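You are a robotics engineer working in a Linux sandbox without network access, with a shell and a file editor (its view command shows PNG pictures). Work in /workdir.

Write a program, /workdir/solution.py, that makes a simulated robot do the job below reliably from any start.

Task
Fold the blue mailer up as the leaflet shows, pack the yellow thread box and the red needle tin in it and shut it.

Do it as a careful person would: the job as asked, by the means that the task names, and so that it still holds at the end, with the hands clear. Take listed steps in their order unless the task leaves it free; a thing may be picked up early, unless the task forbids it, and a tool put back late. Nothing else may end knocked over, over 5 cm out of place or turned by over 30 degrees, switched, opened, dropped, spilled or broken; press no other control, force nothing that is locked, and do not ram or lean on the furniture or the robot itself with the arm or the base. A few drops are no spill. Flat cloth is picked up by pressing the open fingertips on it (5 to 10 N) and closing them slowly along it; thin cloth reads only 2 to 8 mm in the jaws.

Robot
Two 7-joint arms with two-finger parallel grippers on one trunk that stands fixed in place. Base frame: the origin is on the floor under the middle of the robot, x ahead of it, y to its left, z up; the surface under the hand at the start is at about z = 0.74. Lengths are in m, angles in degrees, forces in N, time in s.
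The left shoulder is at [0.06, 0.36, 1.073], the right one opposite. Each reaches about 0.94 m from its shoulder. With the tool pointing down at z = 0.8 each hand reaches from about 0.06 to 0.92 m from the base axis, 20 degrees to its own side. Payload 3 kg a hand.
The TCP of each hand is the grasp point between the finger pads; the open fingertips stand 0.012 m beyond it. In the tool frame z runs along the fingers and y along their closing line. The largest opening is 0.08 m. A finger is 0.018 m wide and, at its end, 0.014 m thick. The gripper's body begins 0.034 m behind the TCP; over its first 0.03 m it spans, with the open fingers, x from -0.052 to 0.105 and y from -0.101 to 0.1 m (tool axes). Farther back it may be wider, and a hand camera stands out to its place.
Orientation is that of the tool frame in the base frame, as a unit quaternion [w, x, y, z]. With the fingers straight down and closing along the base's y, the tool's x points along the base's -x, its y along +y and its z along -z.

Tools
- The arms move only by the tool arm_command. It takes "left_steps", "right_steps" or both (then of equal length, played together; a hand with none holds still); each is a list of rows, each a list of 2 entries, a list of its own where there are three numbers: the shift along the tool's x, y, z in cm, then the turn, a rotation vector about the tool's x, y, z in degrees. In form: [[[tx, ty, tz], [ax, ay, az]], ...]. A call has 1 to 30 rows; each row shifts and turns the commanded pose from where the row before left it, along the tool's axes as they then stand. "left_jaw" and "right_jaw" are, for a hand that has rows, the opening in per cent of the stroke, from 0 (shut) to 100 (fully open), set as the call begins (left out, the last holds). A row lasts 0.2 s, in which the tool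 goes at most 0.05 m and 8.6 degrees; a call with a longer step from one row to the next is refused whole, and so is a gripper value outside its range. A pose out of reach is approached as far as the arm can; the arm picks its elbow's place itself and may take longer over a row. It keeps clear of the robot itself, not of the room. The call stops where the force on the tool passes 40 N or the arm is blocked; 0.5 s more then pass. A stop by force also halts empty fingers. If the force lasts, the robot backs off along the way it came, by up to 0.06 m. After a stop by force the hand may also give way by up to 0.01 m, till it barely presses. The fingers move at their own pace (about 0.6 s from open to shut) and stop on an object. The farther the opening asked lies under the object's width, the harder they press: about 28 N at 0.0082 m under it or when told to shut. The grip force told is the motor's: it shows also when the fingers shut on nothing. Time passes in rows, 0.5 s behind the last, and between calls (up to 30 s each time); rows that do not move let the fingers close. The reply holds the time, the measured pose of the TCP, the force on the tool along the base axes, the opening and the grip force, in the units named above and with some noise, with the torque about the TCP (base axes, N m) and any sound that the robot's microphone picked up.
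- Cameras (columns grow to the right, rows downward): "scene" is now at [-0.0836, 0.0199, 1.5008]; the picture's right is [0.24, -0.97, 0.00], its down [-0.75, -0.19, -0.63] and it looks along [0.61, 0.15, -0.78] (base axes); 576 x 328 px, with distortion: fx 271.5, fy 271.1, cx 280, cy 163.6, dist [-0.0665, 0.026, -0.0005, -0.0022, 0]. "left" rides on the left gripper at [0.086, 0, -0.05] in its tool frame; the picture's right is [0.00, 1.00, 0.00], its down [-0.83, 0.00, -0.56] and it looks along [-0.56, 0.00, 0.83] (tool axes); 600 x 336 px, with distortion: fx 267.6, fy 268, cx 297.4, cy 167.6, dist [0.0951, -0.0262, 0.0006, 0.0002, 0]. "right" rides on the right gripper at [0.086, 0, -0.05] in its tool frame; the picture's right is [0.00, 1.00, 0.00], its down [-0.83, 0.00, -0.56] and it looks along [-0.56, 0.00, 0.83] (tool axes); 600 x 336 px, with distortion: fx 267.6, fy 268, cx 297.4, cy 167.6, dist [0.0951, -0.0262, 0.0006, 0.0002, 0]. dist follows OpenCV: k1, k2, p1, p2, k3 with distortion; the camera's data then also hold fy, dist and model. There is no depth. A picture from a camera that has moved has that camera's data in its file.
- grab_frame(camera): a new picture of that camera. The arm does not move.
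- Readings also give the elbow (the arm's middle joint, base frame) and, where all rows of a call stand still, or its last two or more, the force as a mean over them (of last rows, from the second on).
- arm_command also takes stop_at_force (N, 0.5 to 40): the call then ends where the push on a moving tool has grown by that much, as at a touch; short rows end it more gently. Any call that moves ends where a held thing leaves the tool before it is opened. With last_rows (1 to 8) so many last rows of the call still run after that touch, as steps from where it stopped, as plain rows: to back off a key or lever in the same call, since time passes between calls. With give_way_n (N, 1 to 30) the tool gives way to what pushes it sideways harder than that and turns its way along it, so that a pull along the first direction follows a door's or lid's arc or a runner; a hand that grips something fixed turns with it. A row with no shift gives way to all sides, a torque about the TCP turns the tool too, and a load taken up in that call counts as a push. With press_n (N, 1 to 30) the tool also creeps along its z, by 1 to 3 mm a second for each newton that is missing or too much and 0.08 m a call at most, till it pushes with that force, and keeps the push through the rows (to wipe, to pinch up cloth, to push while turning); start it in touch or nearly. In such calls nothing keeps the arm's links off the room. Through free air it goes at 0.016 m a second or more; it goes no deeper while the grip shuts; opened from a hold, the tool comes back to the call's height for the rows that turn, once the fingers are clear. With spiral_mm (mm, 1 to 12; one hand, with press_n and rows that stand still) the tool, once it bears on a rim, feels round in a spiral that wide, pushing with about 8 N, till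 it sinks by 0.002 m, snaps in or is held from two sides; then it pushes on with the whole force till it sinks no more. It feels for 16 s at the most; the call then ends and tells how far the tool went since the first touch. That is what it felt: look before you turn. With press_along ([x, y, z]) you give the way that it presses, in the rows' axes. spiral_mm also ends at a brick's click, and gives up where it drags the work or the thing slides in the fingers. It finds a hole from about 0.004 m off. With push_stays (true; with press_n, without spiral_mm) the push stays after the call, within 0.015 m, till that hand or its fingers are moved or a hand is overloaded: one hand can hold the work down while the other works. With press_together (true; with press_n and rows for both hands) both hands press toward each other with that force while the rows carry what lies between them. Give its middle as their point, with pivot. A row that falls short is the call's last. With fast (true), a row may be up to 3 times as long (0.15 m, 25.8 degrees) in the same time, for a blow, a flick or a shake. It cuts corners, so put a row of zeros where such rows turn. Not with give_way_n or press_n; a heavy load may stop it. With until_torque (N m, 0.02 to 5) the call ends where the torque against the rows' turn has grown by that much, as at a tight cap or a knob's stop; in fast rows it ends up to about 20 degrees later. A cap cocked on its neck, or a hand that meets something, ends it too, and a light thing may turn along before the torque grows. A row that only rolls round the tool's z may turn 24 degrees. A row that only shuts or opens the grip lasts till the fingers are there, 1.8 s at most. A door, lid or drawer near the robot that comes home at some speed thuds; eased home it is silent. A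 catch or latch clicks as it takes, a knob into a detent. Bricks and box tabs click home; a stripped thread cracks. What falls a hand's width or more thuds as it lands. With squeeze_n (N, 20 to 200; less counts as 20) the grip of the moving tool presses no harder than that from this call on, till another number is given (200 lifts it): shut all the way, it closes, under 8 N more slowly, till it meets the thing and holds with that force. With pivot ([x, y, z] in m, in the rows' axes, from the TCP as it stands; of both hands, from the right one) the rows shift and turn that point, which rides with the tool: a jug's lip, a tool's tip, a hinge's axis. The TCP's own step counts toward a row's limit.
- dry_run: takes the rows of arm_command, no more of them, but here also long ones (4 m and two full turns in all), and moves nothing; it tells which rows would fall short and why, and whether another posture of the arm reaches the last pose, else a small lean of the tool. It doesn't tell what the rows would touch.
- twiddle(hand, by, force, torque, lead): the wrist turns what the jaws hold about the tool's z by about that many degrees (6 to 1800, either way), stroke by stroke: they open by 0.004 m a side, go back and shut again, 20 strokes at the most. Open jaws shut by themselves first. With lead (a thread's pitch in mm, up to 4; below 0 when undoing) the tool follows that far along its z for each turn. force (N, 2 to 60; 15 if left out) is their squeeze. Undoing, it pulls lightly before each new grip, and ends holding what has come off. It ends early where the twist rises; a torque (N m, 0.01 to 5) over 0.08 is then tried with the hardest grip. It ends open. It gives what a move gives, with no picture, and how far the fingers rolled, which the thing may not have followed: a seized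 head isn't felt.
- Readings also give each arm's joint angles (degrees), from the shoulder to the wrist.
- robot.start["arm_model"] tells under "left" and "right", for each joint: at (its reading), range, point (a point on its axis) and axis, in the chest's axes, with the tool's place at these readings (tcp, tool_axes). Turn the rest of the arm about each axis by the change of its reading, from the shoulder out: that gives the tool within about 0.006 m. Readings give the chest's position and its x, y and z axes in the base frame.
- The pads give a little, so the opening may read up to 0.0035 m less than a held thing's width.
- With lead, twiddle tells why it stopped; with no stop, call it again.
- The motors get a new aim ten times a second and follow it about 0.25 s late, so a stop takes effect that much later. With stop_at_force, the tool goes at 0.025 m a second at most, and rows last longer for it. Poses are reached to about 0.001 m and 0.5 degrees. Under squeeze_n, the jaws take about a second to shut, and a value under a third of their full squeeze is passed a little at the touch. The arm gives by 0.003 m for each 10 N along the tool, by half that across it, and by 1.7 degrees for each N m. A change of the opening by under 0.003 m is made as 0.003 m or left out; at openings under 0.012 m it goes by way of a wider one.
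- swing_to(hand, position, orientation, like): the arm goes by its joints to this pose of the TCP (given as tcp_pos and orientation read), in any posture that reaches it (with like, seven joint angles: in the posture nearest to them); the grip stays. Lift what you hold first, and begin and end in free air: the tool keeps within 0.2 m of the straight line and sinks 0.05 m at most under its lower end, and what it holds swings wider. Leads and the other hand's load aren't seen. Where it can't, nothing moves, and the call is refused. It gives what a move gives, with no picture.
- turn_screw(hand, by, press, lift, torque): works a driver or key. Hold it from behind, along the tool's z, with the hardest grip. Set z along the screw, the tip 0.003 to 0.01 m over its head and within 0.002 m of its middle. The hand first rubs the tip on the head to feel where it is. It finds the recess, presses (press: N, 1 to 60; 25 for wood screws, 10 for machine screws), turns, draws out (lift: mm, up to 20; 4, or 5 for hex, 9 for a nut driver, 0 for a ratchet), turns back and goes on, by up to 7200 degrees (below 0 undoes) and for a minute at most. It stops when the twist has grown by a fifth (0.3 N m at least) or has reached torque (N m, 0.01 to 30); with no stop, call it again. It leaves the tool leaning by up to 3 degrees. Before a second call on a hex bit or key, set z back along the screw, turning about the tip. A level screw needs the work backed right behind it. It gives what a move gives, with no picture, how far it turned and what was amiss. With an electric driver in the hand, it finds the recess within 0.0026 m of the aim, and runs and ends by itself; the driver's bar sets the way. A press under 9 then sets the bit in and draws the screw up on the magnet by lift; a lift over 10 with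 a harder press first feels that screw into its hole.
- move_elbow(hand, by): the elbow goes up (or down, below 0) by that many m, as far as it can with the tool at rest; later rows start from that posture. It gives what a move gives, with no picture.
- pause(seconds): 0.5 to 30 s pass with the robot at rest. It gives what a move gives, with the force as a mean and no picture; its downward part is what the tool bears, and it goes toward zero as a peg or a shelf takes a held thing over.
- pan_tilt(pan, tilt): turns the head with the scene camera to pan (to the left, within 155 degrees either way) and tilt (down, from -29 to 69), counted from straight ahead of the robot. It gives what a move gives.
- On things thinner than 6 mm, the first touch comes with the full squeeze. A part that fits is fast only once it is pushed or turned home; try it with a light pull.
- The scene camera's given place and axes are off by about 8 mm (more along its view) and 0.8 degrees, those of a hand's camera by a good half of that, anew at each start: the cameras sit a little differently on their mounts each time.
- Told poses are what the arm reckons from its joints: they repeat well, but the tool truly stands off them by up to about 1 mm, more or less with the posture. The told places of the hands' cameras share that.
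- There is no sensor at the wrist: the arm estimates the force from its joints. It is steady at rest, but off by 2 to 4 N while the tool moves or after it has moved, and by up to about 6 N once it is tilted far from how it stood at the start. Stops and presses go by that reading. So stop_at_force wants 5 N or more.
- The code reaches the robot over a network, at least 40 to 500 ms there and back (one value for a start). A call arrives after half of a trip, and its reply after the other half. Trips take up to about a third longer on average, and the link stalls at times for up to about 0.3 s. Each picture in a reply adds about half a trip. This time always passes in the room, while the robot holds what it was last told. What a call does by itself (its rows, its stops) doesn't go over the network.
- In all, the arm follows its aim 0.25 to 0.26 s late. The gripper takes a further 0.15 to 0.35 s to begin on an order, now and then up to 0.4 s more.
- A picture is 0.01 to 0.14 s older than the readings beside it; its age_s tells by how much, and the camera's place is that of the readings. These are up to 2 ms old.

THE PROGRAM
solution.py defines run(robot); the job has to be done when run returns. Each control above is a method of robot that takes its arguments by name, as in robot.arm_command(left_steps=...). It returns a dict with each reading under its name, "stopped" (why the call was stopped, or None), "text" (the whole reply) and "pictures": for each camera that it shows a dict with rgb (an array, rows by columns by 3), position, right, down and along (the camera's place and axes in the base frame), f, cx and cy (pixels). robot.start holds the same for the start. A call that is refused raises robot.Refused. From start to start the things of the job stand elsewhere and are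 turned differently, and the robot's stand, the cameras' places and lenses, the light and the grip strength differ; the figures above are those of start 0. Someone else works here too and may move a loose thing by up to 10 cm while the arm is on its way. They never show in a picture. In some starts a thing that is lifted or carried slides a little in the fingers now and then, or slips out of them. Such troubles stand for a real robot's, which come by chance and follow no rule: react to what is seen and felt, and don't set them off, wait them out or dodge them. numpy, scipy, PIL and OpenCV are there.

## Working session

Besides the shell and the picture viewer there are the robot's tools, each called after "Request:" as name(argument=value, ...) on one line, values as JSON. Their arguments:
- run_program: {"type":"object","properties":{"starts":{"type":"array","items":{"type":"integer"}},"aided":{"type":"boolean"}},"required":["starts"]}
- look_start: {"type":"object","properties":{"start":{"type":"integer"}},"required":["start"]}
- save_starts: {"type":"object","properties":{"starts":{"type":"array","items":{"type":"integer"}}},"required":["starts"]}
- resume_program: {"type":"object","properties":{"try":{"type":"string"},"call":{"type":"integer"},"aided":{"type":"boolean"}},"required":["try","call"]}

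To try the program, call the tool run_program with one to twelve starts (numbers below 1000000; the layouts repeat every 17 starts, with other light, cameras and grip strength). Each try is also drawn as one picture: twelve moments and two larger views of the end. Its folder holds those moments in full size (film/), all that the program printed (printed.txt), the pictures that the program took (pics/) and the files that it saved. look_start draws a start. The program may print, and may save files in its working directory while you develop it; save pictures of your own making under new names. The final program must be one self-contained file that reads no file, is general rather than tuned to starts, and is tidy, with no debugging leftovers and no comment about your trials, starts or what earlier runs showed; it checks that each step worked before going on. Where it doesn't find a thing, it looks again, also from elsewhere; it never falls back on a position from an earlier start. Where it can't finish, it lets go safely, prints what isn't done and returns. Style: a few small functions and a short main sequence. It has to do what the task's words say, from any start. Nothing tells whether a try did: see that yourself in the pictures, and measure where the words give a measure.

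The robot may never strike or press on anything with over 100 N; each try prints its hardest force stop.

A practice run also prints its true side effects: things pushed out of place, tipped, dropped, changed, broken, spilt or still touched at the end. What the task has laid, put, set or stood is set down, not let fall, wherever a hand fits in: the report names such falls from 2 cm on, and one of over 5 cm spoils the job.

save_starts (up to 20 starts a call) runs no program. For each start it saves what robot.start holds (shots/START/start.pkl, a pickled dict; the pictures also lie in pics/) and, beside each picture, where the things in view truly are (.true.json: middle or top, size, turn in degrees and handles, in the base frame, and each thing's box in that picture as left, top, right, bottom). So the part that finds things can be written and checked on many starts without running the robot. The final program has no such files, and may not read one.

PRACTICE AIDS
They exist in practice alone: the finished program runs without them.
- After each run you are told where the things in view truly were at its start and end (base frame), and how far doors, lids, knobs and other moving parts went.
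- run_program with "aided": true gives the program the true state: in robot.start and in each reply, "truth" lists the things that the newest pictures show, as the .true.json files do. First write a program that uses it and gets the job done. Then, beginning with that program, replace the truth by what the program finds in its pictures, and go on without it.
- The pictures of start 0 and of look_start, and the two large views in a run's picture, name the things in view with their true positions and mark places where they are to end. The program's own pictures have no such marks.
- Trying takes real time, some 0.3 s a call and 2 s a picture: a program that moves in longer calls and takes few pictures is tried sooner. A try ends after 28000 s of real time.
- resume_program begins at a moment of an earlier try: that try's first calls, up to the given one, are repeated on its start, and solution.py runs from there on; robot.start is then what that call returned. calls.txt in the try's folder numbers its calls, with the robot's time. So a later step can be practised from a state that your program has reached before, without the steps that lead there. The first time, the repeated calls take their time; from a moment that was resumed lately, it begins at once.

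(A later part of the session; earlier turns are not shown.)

```bash
cd /workdir && ls && wc -l *.py
```

```text
check.py
core.py
dev.py
devlog.py
exp.py
exp2.py
exp_back.py
exp_close.py
exp_pack.py
exp_side.py
fake.py
joints.txt
lg.sh
lib.py
lib0.py
lib1.py
log.txt
main_explore.py
model.py
pics
runs
scan1.py
scan2.py
scan3.py
sheet.py
shots
solution.py
stages.py
stages_old.py
stages_v2.py
stages_v3.py
stages_v4.py
start0
tools_show.py
trace.py
    12 check.py
   198 core.py
    38 dev.py
    39 devlog.py
    46 exp.py
    12 exp2.py
    17 exp_back.py
    46 exp_close.py
    46 exp_pack.py
    22 exp_side.py
    62 fake.py
   477 lib.py
    29 lib0.py
    76 lib1.py
    19 main_explore.py
    66 model.py
    29 scan1.py
    26 scan2.py
    19 scan3.py
    12 sheet.py
   688 solution.py
   439 stages.py
   228 stages_old.py
   244 stages_v2.py
   230 stages_v3.py
   439 stages_v4.py
     8 tools_show.py
    10 trace.py
  3577 total
```

```bash
cd /workdir && cat core.py devlog.py
```

```text
import re

import numpy as np
import cv2
from scipy.spatial.transform import Rotation

HANDS = ("left", "right")
TABLE = 740.0                      # lengths are in mm and angles in degrees throughout
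FINGERTIP = 12.0                   # how far the fingertips stand beyond the TCP
CAMERA_FROM = {"left": -85.0, "right": 60.0}   # the wrist turns the camera from this azimuth on


def turn(axis, degrees):
    return Rotation.from_rotvec(np.radians(degrees) * np.array(axis, float)).as_matrix()


def spin(degrees):
    return turn((0, 0, 1), degrees)


def cos(degrees):
    return np.cos(np.radians(degrees))


def sin(degrees):
    return np.sin(np.radians(degrees))


def tool(camera, lean=0.0, toward=0.0):
    """Fingers down, the camera at one azimuth, the wrist leaning toward another."""
    return turn((-sin(toward), cos(toward), 0), lean) @ spin(camera) @ np.diag([1.0, -1.0, -1.0])


def lean_and_roll(hand, axes):
    """Splits an orientation into a lean vector and a camera azimuth within the wrist's range."""
    axis = np.cross((0, 0, -1), axes[:, 2])
    lean = axis * np.degrees(np.arctan2(np.linalg.norm(axis), -axes[2, 2])) / max(np.linalg.norm(axis), 1e-9)
    x = turn(lean, -1) @ axes[:, 0]
    roll = (np.degrees(np.arctan2(x[1], x[0])) - CAMERA_FROM[hand]) % 360 + CAMERA_FROM[hand]
    return np.array([lean[0], lean[1], roll])


class Trouble(Exception):
    """A step did not go as planned."""


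class Frame:
    """A place on the table with a heading."""

    def __init__(self, x=0.0, y=0.0, yaw=0.0):
        self.x, self.y, self.yaw = x, y, yaw
        self.origin, self.axes = np.array([x, y, TABLE]), spin(yaw)

    def world(self, points):
        return np.asarray(points, float) @ self.axes.T + self.origin

    def local(self, points):
        return (np.asarray(points, float) - self.origin) @ self.axes

    def pose(self, tip, axes):
        return self.world(tip), self.axes @ axes

    def tipped(self, u, degrees):
        """The same frame with its front raised about the line across the table at u."""
        frame = Frame(self.x, self.y, self.yaw)
        frame.axes = self.axes @ turn((0, -1, 0), degrees)
        frame.origin = self.world((u, 0, 0)) - u * frame.axes[:, 0]
        return frame


class Arms:
    """Moves the fingertips through poses (point, axes) given in the base frame."""

    def __init__(self, robot):
        self.robot, self.state, self.heard = robot, robot.start, ""
        self.aim = {hand: self.measured(hand) for hand in HANDS}

    def measured(self, hand):
        w, x, y, z = self.state[hand + "_orientation"]
        axes = Rotation.from_quat([x, y, z, w]).as_matrix()
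        return 1000 * np.array(self.state[hand + "_tcp_pos"]) + FINGERTIP * axes[:, 2], axes

    def sync(self, *hands):
        self.aim.update({hand: self.measured(hand) for hand in hands})

    def force(self, hand):
        return np.array(self.state[hand + "_wrist_force"])

    def gap(self, hand):
        return 1000 * self.state[hand + "_finger_gap"]

    def waypoints(self, ways, step):
        """Cuts the hands' ways into rows of equal number."""
        now = {h: np.r_[self.aim[h][0], lean_and_roll(h, self.aim[h][1])] for h in ways}
        rows = {h: [] for h in ways}
        for i in range(max(map(len, ways.values()))):
            goal = {h: way[min(i, len(way) - 1)] for h, way in ways.items()}
            goal = {h: np.r_[tip, lean_and_roll(h, axes)] for h, (tip, axes) in goal.items()}
            change = [goal[h] - now[h] for h in ways]
            count = max(max(np.linalg.norm(d[:3]) / step, np.linalg.norm(d[3:]) / min(7.5, step)) for d in change)
            for h in ways:
                for q in np.linspace(now[h], goal[h], int(count) + 2)[1:]:
                    rows[h].append((q[:3], turn((q[3], q[4], 0), 1) @ tool(q[5])))
            now = goal
        return rows

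    def move(self, step=45.0, jaws=None, loose=False, holding=False, **ways):
        """Plays the ways of one or both hands; step is mm a row. False if a stop that was asked for came."""
        options = {key: ways.pop(key) for key in list(ways) if key not in HANDS}
        options.update({hand + "_jaw": gap / 0.8 for hand, gap in (jaws or {}).items()})
        rows, first = self.waypoints(ways, step), 0
        while first < len(next(iter(rows.values()))):
            steps = {hand + "_steps": [self.row(hand, pose) for pose in poses[first:first + 30]]
                     for hand, poses in rows.items()}
            self.state = self.robot.arm_command(**steps, **options)
            self.heard += self.state.get("heard") or ""
            stopped = self.state["stopped"]
            off = max(np.linalg.norm(self.measured(hand)[0] - self.aim[hand][0]) for hand in rows)
            if stopped:
                self.sync(*HANDS)
            if stopped and "left the tool" in stopped and not holding:
                first += max(1, int(re.search(r"row (\d+)", stopped)[1]) - 1)
            elif stopped and "stop_at_force" in options:
                return False
            elif stopped or off > 14 and not loose and "press_n" not in options:
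                self.sync(*HANDS)
                raise Trouble(stopped or "a hand fell %.0f mm short" % off)
            else:
                first += 30
        return True

    def row(self, hand, pose):
        (tip, axes), (new_tip, new_axes) = self.aim[hand], pose
        self.aim[hand] = pose
        shift = new_tip - FINGERTIP * new_axes[:, 2] - tip + FINGERTIP * axes[:, 2]
        return [(shift @ axes / 10).tolist(), np.degrees(Rotation.from_matrix(axes.T @ new_axes).as_rotvec()).tolist()]

    def go(self, hand, way, step=45.0, gap=None, **options):
        return self.move(step, None if gap is None else {hand: gap}, **{hand: way}, **options)

    def grip(self, hand, gap):
        self.go(hand, [self.aim[hand]] * 6, gap=gap)
        return self.gap(hand)

    def shifted(self, hand, by):
        return self.aim[hand][0] + by, self.aim[hand][1]

    def at_height(self, hand, height):
        tip, axes = self.aim[hand]
        return np.array([tip[0], tip[1], TABLE + height]), axes


# ---------------------------------------------------------------- the mailer's die-cut shape
# Mailer frame: u toward the front wall, v across, z up from the table.

def both_halves(half):
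    return half + [(u, -v) for u, v in half[::-1]]


def panels():
    """name: (parent, a point on the crease, the way out from it, outline), parents first."""
    notch = [(123.5 - 10.5 * sin(a), 10.5 * cos(a)) for a in (0, 30, 60)]
    corner = [(-282 - 18 * sin(a), 64 + 18 * cos(a)) for a in (0, 30, 60, 90)]
    shape = {
        "base": (None, (0, 0), (1, 0), both_halves([(-61.5, 98), (61.5, 98)])),
        "front": ("base", (61.5, 0), (1, 0), both_halves([(61.5, 95), (123.5, 95)] + notch)),
        "back": ("base", (-61.5, 0), (-1, 0), both_halves([(-61.5, 95), (-124.6, 95)])),
        "lid": ("back", (-124.6, 0), (-1, 0), both_halves([(-124.6, 87), (-244, 87)])),
        "tuck": ("lid", (-244, 0), (-1, 0), both_halves([(-244, 82)] + corner)),
    }
    ear = [(64, 95), (64.5, 148), (67, 151.5), (106, 151.5), (119, 127), (121.5, 95)]
    wing = [(-126, 87), (-126.5, 92), (-133, 106), (-142, 116), (-157, 127), (-178, 140), (-218.5, 140), (-237, 87)]
    sides = {
        "front ear": ("front", 95, ear),
        "back ear": ("back", 95, [(-u - 0.5, v) for u, v in ear]),
        "wing": ("lid", 87, wing),
        "outer": ("base", 98.2, [(-62.5, 98.2), (-62.5, 161.3), (62.5, 161.3), (62.5, 98.2)]),
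        "top": ("outer", 161.3, [(-58.5, 161.3), (-58.5, 168), (58.5, 168), (58.5, 161.3)]),
        "inner": ("top", 168, [(-58.5, 168), (-57, 229), (57, 229), (58.5, 168)]),
    }
    for name, (parent, crease, outline) in sides.items():
        for side in (1, -1):
            shape[name, side] = ((parent, side) if parent in sides else parent, (0, side * crease), (0, side),
                                 [(u, side * v) for u, v in outline])
    return shape


PANELS = panels()


def placed_panels(angles):
    """name: (axes, offset) that take a panel from the flat blank to where these folds put it."""
    placed = {None: (np.eye(3), np.zeros(3))}
    for name, (parent, point, out, _) in PANELS.items():
        crease, fold = np.array([*point, 1.5]), turn((out[1], -out[0], 0), angles.get(name, 0.0))
        axes, offset = placed[parent]
        placed[name] = axes @ fold, offset + axes @ (crease - fold @ crease)
    return placed

# ---- dev logging
np.set_printoptions(precision=1,suppress=True,linewidth=220)
LOG=open('log.txt','w'); JLOG=open('joints.txt','w')
def log(*a): print(*a,file=LOG,flush=True)
SHORT={'front wall':'F','back wall':'B','lid':'Lid','tuck flap':'Tuck','left front ear':'fe-','right front ear':'fe+','left back ear':'be-','right back ear':'be+','left outer wall':'O-','left wall top':'T-','left inner wall':'I-','right outer wall':'O+','right wall top':'T+','right inner wall':'I+','left lid wing':'W-','right lid wing':'W+'}
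class Spy:
    def __init__(s,robot):
        s.r=robot; s.start=robot.start; s.Refused=robot.Refused; s.n=0; s.frame=Frame(); s.verbose=True; s.digits=0; s.angles={}
        if 'left_tcp_pos' not in s.start: s.start=robot.pause(seconds=0.5); s.n+=1
    def __getattr__(s,name):
        def call(**k):
            r=getattr(s.r,name)(**k); s.n+=1
            if name=='arm_command' and s.verbose:
                o=f'{s.n:3d} {r["time_s"]:4.0f}s'
                for h in HANDS:
                    if h+'_steps' in k or np.linalg.norm(r[h+'_wrist_force'])>6:
                        w,x,y,z=r[h+'_orientation']; A=Rotation.from_quat([x,y,z,w]).as_matrix()
                        tip=s.frame.local(1000*np.array(r[h+'_tcp_pos'])+12*A[:,2])
                        f=np.array(r[h+'_wrist_force'])@s.frame.axes
                        o+=f" {h[0].upper()} {tip[0]:.1f},{tip[1]:.1f},{tip[2]:.1f} f{f[0]:.0f},{f[1]:.0f},{f[2]:.0f} g{r[h+'_finger_gap']*1000:.1f}"
                        JLOG.write(f"{s.n} {h} "+' '.join(map(str,r[h+'_joint angles']))+'\n'); JLOG.flush()
                ex=[l for l in r['text'].split('\n') if l.split(':')[0] not in r and 'joints allow' not in l and l.strip()]
                ex+=[f'{a}={b}' for a,b in r.items() if 'sound' in a or 'hear' in a or 'micro' in a]
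                log(o,*ex,('STOP '+r['stopped'].replace('the force on the tool ','').replace('(the readings are from after the stop)','').split('; the commanded')[0][11:]) if r['stopped'] else '')
            return r
        return call
    def true(s,*cams,tag=''):
        for c in cams or ('scene',):
            r=s.grab_frame(camera=c)
            if 'pictures' in r: cv2.imwrite(f's{s.n:03d}_{c}.png',r['pictures'][c]['rgb'][...,::-1])
        T={t['name']:t for t in r.get('truth',[])}; s.things=T
        ang={SHORT[k[12:]]:t['now'] for k,t in T.items() if 'now' in t and k[12:] in SHORT}
        s.angles.update(ang); m=T.get('blue mailer'); f=None; pose=''
        if m:
            f=Frame(m["centre"][0]*1000,m["centre"][1]*1000,(m["yaw"]-90+70)%360-70)
            pose=f"{s.frame.local(np.array(m['centre'])*1000)} dyaw {(f.yaw-s.frame.yaw+180)%360-180:.0f} tilt {m['tilt']}"
        log(f'{s.n:3d} TRUE {tag}',pose,' '.join(f'{k}={ang[k]:.{s.digits}f}' for k in SHORT.values() if k in ang and abs(ang[k])>1.5))
        return f
```

```bash
cd /workdir && cat stages.py
```

```text
THICK = 13.5                       # a fingertip along the closing line; it is 18 wide
HALF = 9.0


def stage(arms, name, box=None, angles=None, skip=()):
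    r = arms.robot
    log('==', name)
    if box is not None:
        r.frame = box
    if type(r.r).__name__ == 'Fake':
        r.r.stage = name
        if angles is not None:
            r.r.set_box(box, angles, skip)
        else:
            r.r.box = None


def sweep(start, end, step=5.0):
    return np.linspace(start, end, int(abs(end - start) / step) + 2)


def travel(arms, height, jaws=None, **goals):
    """Straight up to a height, across, and down to the goal."""
    ways = {}
    for hand, (tip, axes) in goals.items():
        top = max(height + TABLE, tip[2])
        ways[hand] = [arms.at_height(hand, max(height, arms.aim[hand][0][2] - TABLE)), (np.r_[tip[:2], top], axes), (tip, axes)]
    return arms.move(jaws=jaws, **ways)


def feel(arms, hand, pose, force=6, step=1.5):
    """Creeps toward a pose until something is touched; tells whether it was."""
    return not arms.go(hand, [pose], step=step, stop_at_force=force)


def hold_down(arms, box, u, v, axes):
    travel(arms, 150, {"left": 80}, left=box.pose((u, v, 12), axes))
    feel(arms, "left", box.pose((u, v, 1), axes), step=1.0)
    arms.go("left", [arms.aim["left"]] * 7, press_n=20, push_stays=True, press_along=(axes.T @ (0, 0, -1)).tolist())


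def lift_off(arms, hand, by):
    arms.sync(hand)
    arms.go(hand, [arms.shifted(hand, by)], loose=True)
    arms.sync(hand)


class Crease:
    """Poses of the right fingertips in the plane across a crease: r outward from it, z up."""

    def __init__(self, box, point, outward, camera):
        self.box, self.point, self.outward, self.camera = box, np.array([*point, 0.0]), outward, camera
        self.out = np.array([cos(outward), sin(outward), 0])

    def at(self, r, z, lean=0.0, lead=THICK, roll=0.0):
        """The pose that puts at (r, z) the fingertip corner lying lead inward of the hand's middle."""
        axes = turn(np.cross((0, 0, 1), self.out), lean) @ turn(self.out, 3) @ tool(self.camera + roll)
        return self.box.pose(self.point + (r + lead * cos(lean)) * self.out + (0, 0, z - lead * sin(lean)), axes)

    def kick_up(self, arms, reach):
        """Lifts a flat flap by friction on its edge, far enough that it stays off the table."""
        travel(arms, 110, {"right": 0}, right=self.at(reach + 8, 7))
        if feel(arms, "right", self.at(reach + 8, -3)):
            self.point[2] = arms.measured("right")[0][2] - TABLE
        if feel(arms, "right", self.at(reach - 7, -0.5), force=7):
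            self.point += self.out * ((arms.measured("right")[0] - self.at(reach, 0)[0]) @ self.box.axes @ self.out)
        log('edge', self.point)
        arms.go("right", [self.at(reach - 5, -1)], step=2)
        way = [self.at((reach - 1) * cos(a) - 4.5, (reach - 1) * sin(a) - 1) for a in sweep(0, 48, 4)]
        arms.go("right", way, step=6)
        arms.robot.true()


def on_face(r, angle):
    """A point on the outer face of a panel that stands at this angle."""
    return r * cos(angle) + 1.5 * sin(angle), 1.5 + r * sin(angle) - 1.5 * cos(angle)


GRIP_V = -55


def on_wall(box, swing=0.0, lean=0.0):
    """The right hand on the front wall while the base is swung up about the back crease."""
    tip = np.array([-61.5 + 123 * cos(swing) - 31 * sin(lean), GRIP_V, 1.5 + 123 * sin(swing) + 31 * cos(lean)])
    return box.pose(tip, tool(270, lean, 180))


def raise_front(arms, box):
    hold_down(arms, box, -45, 50, tool(135, 22, 135))
    crease = Crease(box, (61.5, -45), 0, 270)
    crease.kick_up(arms, 62)
    arms.go("right", [crease.at(72, 47), crease.at(72, 11, 15)], step=20)
    arms.robot.true()
    way = [crease.at(r, z, lean) for r, z, lean in ((58, 12, 15), (44, 28, 15), (22, 44, 8))]
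    way += [crease.at(*on_face(50, a)) for a in sweep(90, 122)]
    arms.go("right", way, step=9)
    arms.robot.true()
    arms.go("right", [crease.at(10, 66), crease.at(30, 80)], step=20)
    arms.robot.true()
    tip, axes = on_wall(box)
    arms.go("right", [(tip + box.axes @ (12, 0, 50), axes)] * 3 + [(tip + box.axes @ (12, 0, 0), axes)], gap=80)
    arms.go("right", [(tip, axes)] * 6, gap=0)
    lift_off(arms, 'left', (0, 0, 45))
    return arms.gap("right") > 1.2


def slide(arms, box, *goals):
    way = []
    for goal in goals:
        way += [on_wall(Frame(*p)) for p in np.linspace((box.x, box.y, box.yaw), (goal.x, goal.y, goal.yaw), 2 + int(abs(goal.yaw - box.yaw) / 7))]
        box = goal
    arms.go("right", way, step=20)


def raise_back(arms, box, away):
    hold_down(arms, box, -170, 60, tool(120, 20, 120))
    swung = lambda a, b: [on_wall(box, s, max(0, s - 100)) for s in sweep(a, b)]
    arms.go("right", swung(0, 108), step=12); arms.robot.true()
    lift_off(arms, 'left', box.axes @ (-25, 10, 45))
    arms.go('left', [away])
    arms.go("right", swung(108, 141), step=8); arms.robot.pause(seconds=15); arms.robot.true()
    arms.go("right", swung(141, 0), step=14); arms.robot.true()


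def overfold_front(arms, box):
    """Presses the front wall far over, so that it afterwards stands upright by itself."""
    hold_down(arms, box, 0, 195, tool(90, 20, 90))
    arms.grip("right", 70)
    crease = Crease(box, (61.5, 45), 0, 270)
    arms.go("right", [arms.at_height("right", 85), crease.at(72, 85)])
    arms.go("right", [crease.at(72, 85)] * 3 + [crease.at(72, 14, 15)], gap=0, step=20)
    way = [crease.at(r, z, lean) for r, z, lean in ((58, 14, 15), (44, 28, 15), (22, 44, 8))]
    arms.go("right", way + [crease.at(*on_face(50, a)) for a in sweep(90, 153)], step=9)
    arms.robot.pause(seconds=15)
    arms.robot.true()
    arms.go("right", [crease.at(*on_face(50, 120)), crease.at(10, 60), crease.at(30, 90), box.pose((90, -180, 150), tool(270))], step=30)
    lift_off(arms, "left", (0, 0, 45))
    arms.robot.true()


def on_front(box, side, up=0.0, out=0.0):
    """The left hand on the front wall, at the end away from the side that is worked on."""
    return box.pose((61.5 + out, -side * (62 + 0.4 * up), 33 + up), tool(-side * 90, 22, -side * 90))


def hold_front(arms, box, side, out=0.0):
    travel(arms, 150, {"left": 50}, left=on_front(box, side, 60, out))
    arms.go("left", [on_front(box, side, 0, out)], step=15)
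    arms.go("left", [on_front(box, side)] * 6, gap=0)
    return arms.gap("left")


def fork(box, side, u, w, z, lean=58):
    """The right hand reaching in from beside the box; w counts outward from the walls' ends."""
    return box.pose((u, side * (95 + w), z), tool(-side * 90, lean, side * 90))


def tip_up(arms, box, side, pivot, start, end):
    arms.go("left", [on_front(box.tipped(pivot, a), side) for a in sweep(start, end, 3)], step=20)


def fold_ear(arms, box, side, end, gap, wall):
    """Folds in the ear of the front (1) or back (-1) wall."""
    first = -25 if end > 0 else -14
    def at(a):
        r = np.interp(a, (0, 70, 110, 155), (42, 42, 34, 27))
        z = np.interp(a, (100, 140), (28, 19))
        hinge = 61.5 + (z + 6) / np.tan(np.radians(wall))
        finger = end * (hinge - r * sin(a) + 1.5 * cos(a) - np.interp(a, (75, 105), (-THICK / 2, THICK / 2)))
        return fork(box, side, finger + (gap + THICK) / 2, r * cos(a) + 1.5 * sin(a) + 4.8, z)
    (tip, axes), away = at(first), box.axes @ (0, side * 40, 0)
    arms.go("right", [(tip + away, axes), (tip, axes)], gap=gap, step=30)
    arms.go("right", [at(a) for a in sweep(first, 152, 8)] + [at(152)] * 10, step=9)
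    arms.robot.true()
    arms.go("right", [at(120), (at(100)[0] + 2 * away, axes)], step=20)
    arms.robot.true()


def fold_ears(arms, box, side, A):
    stage(arms, 'to ears%d' % side, box, A)
    travel(arms, 150, {"right": 80}, right=fork(box, side, 130, 100, 50))
    stage(arms, 'fe%d' % side, box, A, [('front ear', side)])
    fold_ear(arms, box, side, 1, 80, 90)
    A['front ear', side] = 85
    stage(arms, 'be%d' % side, box, A, [('back ear', side)])
    fold_ear(arms, box, side, -1, 56 + 31 / np.tan(np.radians(A['back'])), A['back'])
    A['back ear', side] = 85


def raise_side(arms, box, side, A):
    """The left hand tips the box so that the right can get under the side flap and push it upright."""
    stage(arms, 'under%d' % side, box, A, [(n, side) for n in ('outer', 'top', 'inner')])
    arms.go("right", [fork(box, side, 80, 150, 40, 45), fork(box, side, 80, 150, 10, 45)], gap=80, step=30)
    tip_up(arms, box, side, -61.5, 0, 17)
    arms.go("right", [fork(box, side, 80, 125, 10, 45), fork(box, side, 80, 115, 25, 55)], step=10)
    tip_up(arms, box, side, -61.5, 17, 0)
    arms.robot.true()
    at = lambda a, r: fork(box, side, 80, on_face(r, a)[0] + 8, on_face(r, a)[1] - 7.6)
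    arms.go("right", [at(a, np.interp(a, (17, 60), (110, 88))) for a in sweep(17, 60)], step=10)
    arms.go("right", [at(a, 88) for a in sweep(60, 95)] + [at(95, 88)] * 8, step=8)
    arms.robot.true()
    arms.go("right", [at(60, 88), fork(box, side, 80, 140, 50)], step=20)
    arms.robot.true()


def on_side(box, side, w=0.0, z=22.0, lean=14.0, u=38.0):
    """A hand astride a side wall."""
    return box.pose((u, side * (95 + w), z), tool(0, lean, 0))


def prop_lid(arms, box):
    """The left hand leaves the front wall and pushes the lid upright by its wing."""
    arms.grip('left', 40)
    axes = tool(90, 15, 50)
    top = lambda b, up=-22: box.pose((-61.5 + 38 - 167 * cos(b), 108, 167 * sin(b) + up), axes)
    arms.go('left', [on_front(box, -1, 60), box.pose((30, 130, 210), axes), top(64, 45), top(64)], gap=80, step=45)
    arms.robot.true()
    arms.go('left', [top(x) for x in sweep(64, 93)], step=14); arms.robot.true()


def attempt(arms, way, **options):
    try:
        arms.go("right", way, **options)
    except Trouble:
        pass


def click_home(arms, box, side):
    """Pinches the rolled wall and presses its rim with the palm till the tabs click into their slots."""
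    def at(z, tilt=0.0):
        return box.pose((15, side * (95 + 9 * sin(tilt)), z), turn((1, 0, 0), side * tilt) @ tool(0))
    arms.heard = ""
    for _ in range(3):
        arms.grip("right", 13)
        arms.sync("right")
        arms.go("right", [at(27)], step=5)
        feel(arms, "right", at(15), step=1.0)
        rim = arms.aim["right"][0][2] - TABLE
        arms.grip("right", 0); arms.robot.true()
        arms.go("right", [at(rim - 3, 4), at(rim - 3, 8)], step=2); arms.robot.true()
        arms.go("right", [at(rim - 4, 8)] * 3 + [at(rim + 2, 6), at(rim + 2), at(rim - 8)], gap=15, step=2); arms.robot.true()
        arms.go("right", [at(30)], step=4)
        if "click" in arms.heard:
            return
    raise Trouble("the tabs did not click home")


def curl_side(arms, box, side, A):
    """Curls the side flap over the ears with one finger."""
    stage(arms, 'curl%d' % side, box, A, [(n, side) for n in ('outer', 'top', 'inner')])
    at = lambda w, z: on_side(box, side, w + 46.5, z, 20)
    arms.go("right", [fork(box, side, 38, 170, 110, 30), at(125, 113), at(125, 65)], gap=66, step=30)
    arms.go("right", [at(w, z) for w, z in [(85, 77), (50, 95), (15, 105), (-10, 107), (-35, 102), (-50, 91), (-58, 76)]], step=10)
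    arms.robot.true()
    if side < 0:
        stage(arms, 'prop', box)
        prop_lid(arms, box)


def roll_side(arms, box, side, A, away):
    A['back'] = 88
    stage(arms, 'roll%d' % side, box, A, [(n, side) for n in ('outer', 'top', 'inner')])
    at = lambda w, z: on_side(box, side, w, z)
    arms.go("right", [at(-11.5, 62), at(-9.5, 50), at(-7.5, 42)], step=6); arms.robot.true()
    arms.grip('left', 80 if side < 0 else 40)
    arms.go('left', [arms.shifted('left', (0, 30, 70)), away])
    arms.go("right", [at(-8, 33)], step=4, gap=46)
    arms.go("right", [at(-3, 26.5)], step=3, gap=28); arms.robot.true()
    attempt(arms, [at(0, 26.5)] * 7 + [at(0, 40)], gap=0, step=2); arms.robot.true()
    attempt(arms, [at(0, 26.5)], step=3); arms.robot.true()
    for n in ('outer', 'top', 'inner'):
        A[n, side] = 90


def carry(arms, hand, grasp, box, *goals):
    way = []
    for goal in goals:
        way += [grasp(Frame(*p)) for p in np.linspace((box.x, box.y, box.yaw), (goal.x, goal.y, goal.yaw), 2 + int(abs(goal.yaw - box.yaw) / 7))]
        box = goal
    arms.go(hand, way, step=20)


def on_rim(box, side, z=36.0, w=0.0):
    return on_side(box, side, w, z, *((4, 25) if side < 0 else (14, 38)))


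def hold_side(arms, hand, box, side):
    travel(arms, 130, {hand: 40}, **{hand: on_rim(box, side, 80)})
    arms.go(hand, [on_rim(box, side)], step=15)
    return arms.grip(hand, 0)


def leave_side(arms, hand, box, side):
    arms.grip(hand, 40)
    arms.sync(hand)
    arms.go(hand, [arms.at_height(hand, 90), on_rim(box, side, 140, 130)])


def put_in(arms, item, height, width, box, side):
    """The left hand takes a thing across its width and lays it in the box."""
    stage(arms, 'pick%d' % side, box, {**FOLDED})
    top = height - 10
    grasp = item.pose((0, 0, top), tool(0, 4, 0))
    travel(arms, 150, {"left": width + 20}, left=(grasp[0] + (0, 0, 30), grasp[1]))
    arms.go("left", [grasp], step=10)
    arms.go("left", [grasp] * 8, gap=0, squeeze_n=20)
    log('held', arms.gap("left"))
    stage(arms, 'place%d' % side, box, {**FOLDED})
    place = lambda z, u=-2, v=side * 38: box.pose((u, v, z), tool(0, 4, 0))
    arms.go("left", [arms.at_height("left", 120), place(120, 20, -280), place(120, 20), place(90)])
    arms.go("left", [place(24)], step=12)
    arms.robot.true()
    arms.go("left", [place(24)] * 5, gap=width + 10, squeeze_n=200)
    arms.go("left", [place(90), place(130, 20)])
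    arms.robot.true('left')
    arms.go("left", [place(130, 20, -280)])
    for k in ('yellow thread box', 'red needle tin'):
        if k in getattr(arms.robot, 'things', {}) and type(arms.robot.r).__name__ != 'Fake':
            t = arms.robot.things[k]; log(k, box.local(1000 * np.array(t['centre'])), t['yaw'] - box.yaw, t.get('tilt'))


FOLDED = {'front': 90, 'back': 90, **{(n, s): 90 for s in (1, -1) for n in ('front ear', 'back ear', 'outer', 'top', 'inner')}}
WING_LEAN = 66


def fold_wing(arms, hand, box, side, A):
    """One finger pushes the wing round; then the jaws press it nearly flat on the lid."""
    stage(arms, 'wing%d' % side, box, A, [('wing', side)])
    reach = lambda u, v: box.pose((u, side * v, 120), tool(side * 90, WING_LEAN, side * 90))
    def at(a, out=0.0):
        r = np.interp(a, (60, 135), (40, 36))
        finger = -61.5 + r * sin(a) - 1.5 * cos(a) + np.interp(a, (75, 105), (-THICK / 2, THICK / 2))
        return reach(finger - (56 + THICK) / 2, 87 + r * cos(a) + 1.5 * sin(a) + HALF * cos(WING_LEAN) + out)
    travel(arms, 140, {hand: 56}, **{hand: at(-20, 50)})
    arms.go(hand, [at(-20)], step=30)
    arms.go(hand, [at(a) for a in sweep(-20, 45, 8)], step=9); arms.robot.true()
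    arms.go(hand, [at(a) for a in sweep(45, 135, 8)], step=9); arms.robot.true()
    arms.go(hand, [reach(-56, 63)] * 20, gap=14); arms.robot.true()
    arms.go(hand, [at(135)] * 3 + [at(100), at(95, 90)], gap=56, step=20); arms.robot.true()
    A['wing', side] = 86


LID = 119.4
LOOSE = ['lid', 'tuck', ('wing', 1), ('wing', -1)]


def along(length, angle, off=0.0):
    """(u, z) along a panel that leans forward by this angle, off outside its middle plane."""
    return np.array([length * sin(angle) - off * cos(angle), length * cos(angle) + off * sin(angle)])


def on_lid(length, lid, off=0.0):
    return (-61.5, 64.6) + along(length, lid, off)


def crease_tuck(arms, box, A):
    """Grips the tuck and bends it against the lid, which leans back so that the table bears the load."""
    def at(lid, tuck, out=18.0):
        u, z = on_lid(LID, lid) + along(out, lid + tuck)
        return box.pose((u, 0, z), tool(270, lid + tuck, 0))
    stage(arms, 'crease', box, A, LOOSE)
    travel(arms, 280, {"right": 60}, right=at(0, 0, 80))
    arms.go("right", [at(0, 0)], step=15)
    log('tuck', arms.grip("right", 0))
    for a, b in ((0, 30), (30, 60), (60, 90), (90, 114)):
        arms.go("right", [at(-min(0.6 * t, 24), t) for t in sweep(a, b, 4)], step=8); arms.robot.true()
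    arms.robot.pause(seconds=8)
    arms.go("right", [at(lid, 90 - lid) for lid in sweep(-24, 20, 4)], step=10); arms.robot.true()
    arms.grip("right", 50); arms.robot.true()
    arms.go("right", [at(20, 70, 75), (at(20, 70, 75)[0] + (0, 0, 90), at(20, 30)[1])], step=25); arms.robot.true()


def astride(box, lid, tuck, reach=38.0):
    """The pose and opening that put one fingertip on the lid and one on the tuck."""
    back, front = on_lid(LID - reach, lid, 1.5), on_lid(LID, lid) + along(reach, lid + tuck, 1.5)
    u, z = (back + front) / 2
    return box.pose((u, 0, z), tool(270, lid + tuck / 2 - 90, 0)), np.linalg.norm(front - back)


def back_up(arms, box, A):
    """The left hand's open fingers stand against the back wall and square the box up."""
    A['lid'] = 10
    stage(arms, 'backstop', box, A)
    at = lambda u: box.pose((u - 1.5 - HALF * cos(40), 0, 53), tool(180, 40, 180))
    travel(arms, 150, {"left": 80}, left=at(-100))
    arms.go("left", [at(-70)], step=10)
    arms.go("left", [at(-57.5)], step=3)
    return Frame(*box.world((1.5, 0, 0))[:2], box.yaw)


def tuck_in(arms, box, A):
    stage(arms, 'push', box, A, LOOSE)
    def on_tuck(lid, tuck):
        u, z = on_lid(LID, lid) + along(40, lid + tuck, 1.5)
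        return box.pose((u - 35, 0, z), tool(270))
    travel(arms, 240, {"right": 70}, right=on_tuck(5, 40))
    for lid, tuck in ((10, 62), (15, 78), (21, 92), (27, 106)):
        arms.go("right", [on_tuck(lid, tuck)], step=5); arms.robot.true()
    stage(arms, 'bend', box, A, LOOSE)
    pose, gap = astride(box, 30, 119)
    arms.go("right", [pose] * 2, step=5, gap=gap); arms.robot.true()
    arms.go("right", [astride(box, lid, 119)[0] for lid in sweep(30, 68, 4)], step=7, gap=gap); arms.robot.true()
    def on_top(lid, lean):
        u, z = on_lid(LID - 38, lid, 1.5)
        return box.pose((u + gap / 2 * cos(lean), 0, z - gap / 2 * sin(lean)), tool(270, lean, 0))
    arms.go("right", [on_top(71, 29), on_top(74, 21)], step=4); arms.robot.true()
    arms.go("left", [arms.shifted("left", box.axes @ (-60, 0, 60))])
    stage(arms, 'shut', box)
    arms.go("right", [on_top(78, 10)], step=4); arms.robot.true()
    arms.go("right", [on_top(85, 3)], step=4); arms.robot.true()
    feel(arms, "right", on_top(96, 3), force=15); arms.robot.true()
    arms.robot.pause(seconds=15)
    arms.go("right", [arms.at_height("right", 150)], step=15); arms.robot.true()
    arms.robot.pause(seconds=20); arms.robot.true('scene', 'right')


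def begin(robot):
    robot = Spy(robot)
    arms = Arms(robot)
    fake = type(robot.r).__name__ == 'Fake'

    def look(guess=None):
        if fake:
            m = robot.r.T['blue mailer']
            return guess or Frame(m['centre'][0] * 1000, m['centre'][1] * 1000, m['yaw'] - 90)
        return robot.true(tag='look') or guess
    box = look()
    L = 1000 * np.array(robot.r.L[0] if fake else robot.things.get('mailer leaflet', {'centre': [.328, .241, 0]})['centre'])
    return robot, arms, look, box, L




def run(robot):
    try:
        experiment(robot)
    except Trouble as trouble:
        log('TROUBLE', trouble)
```

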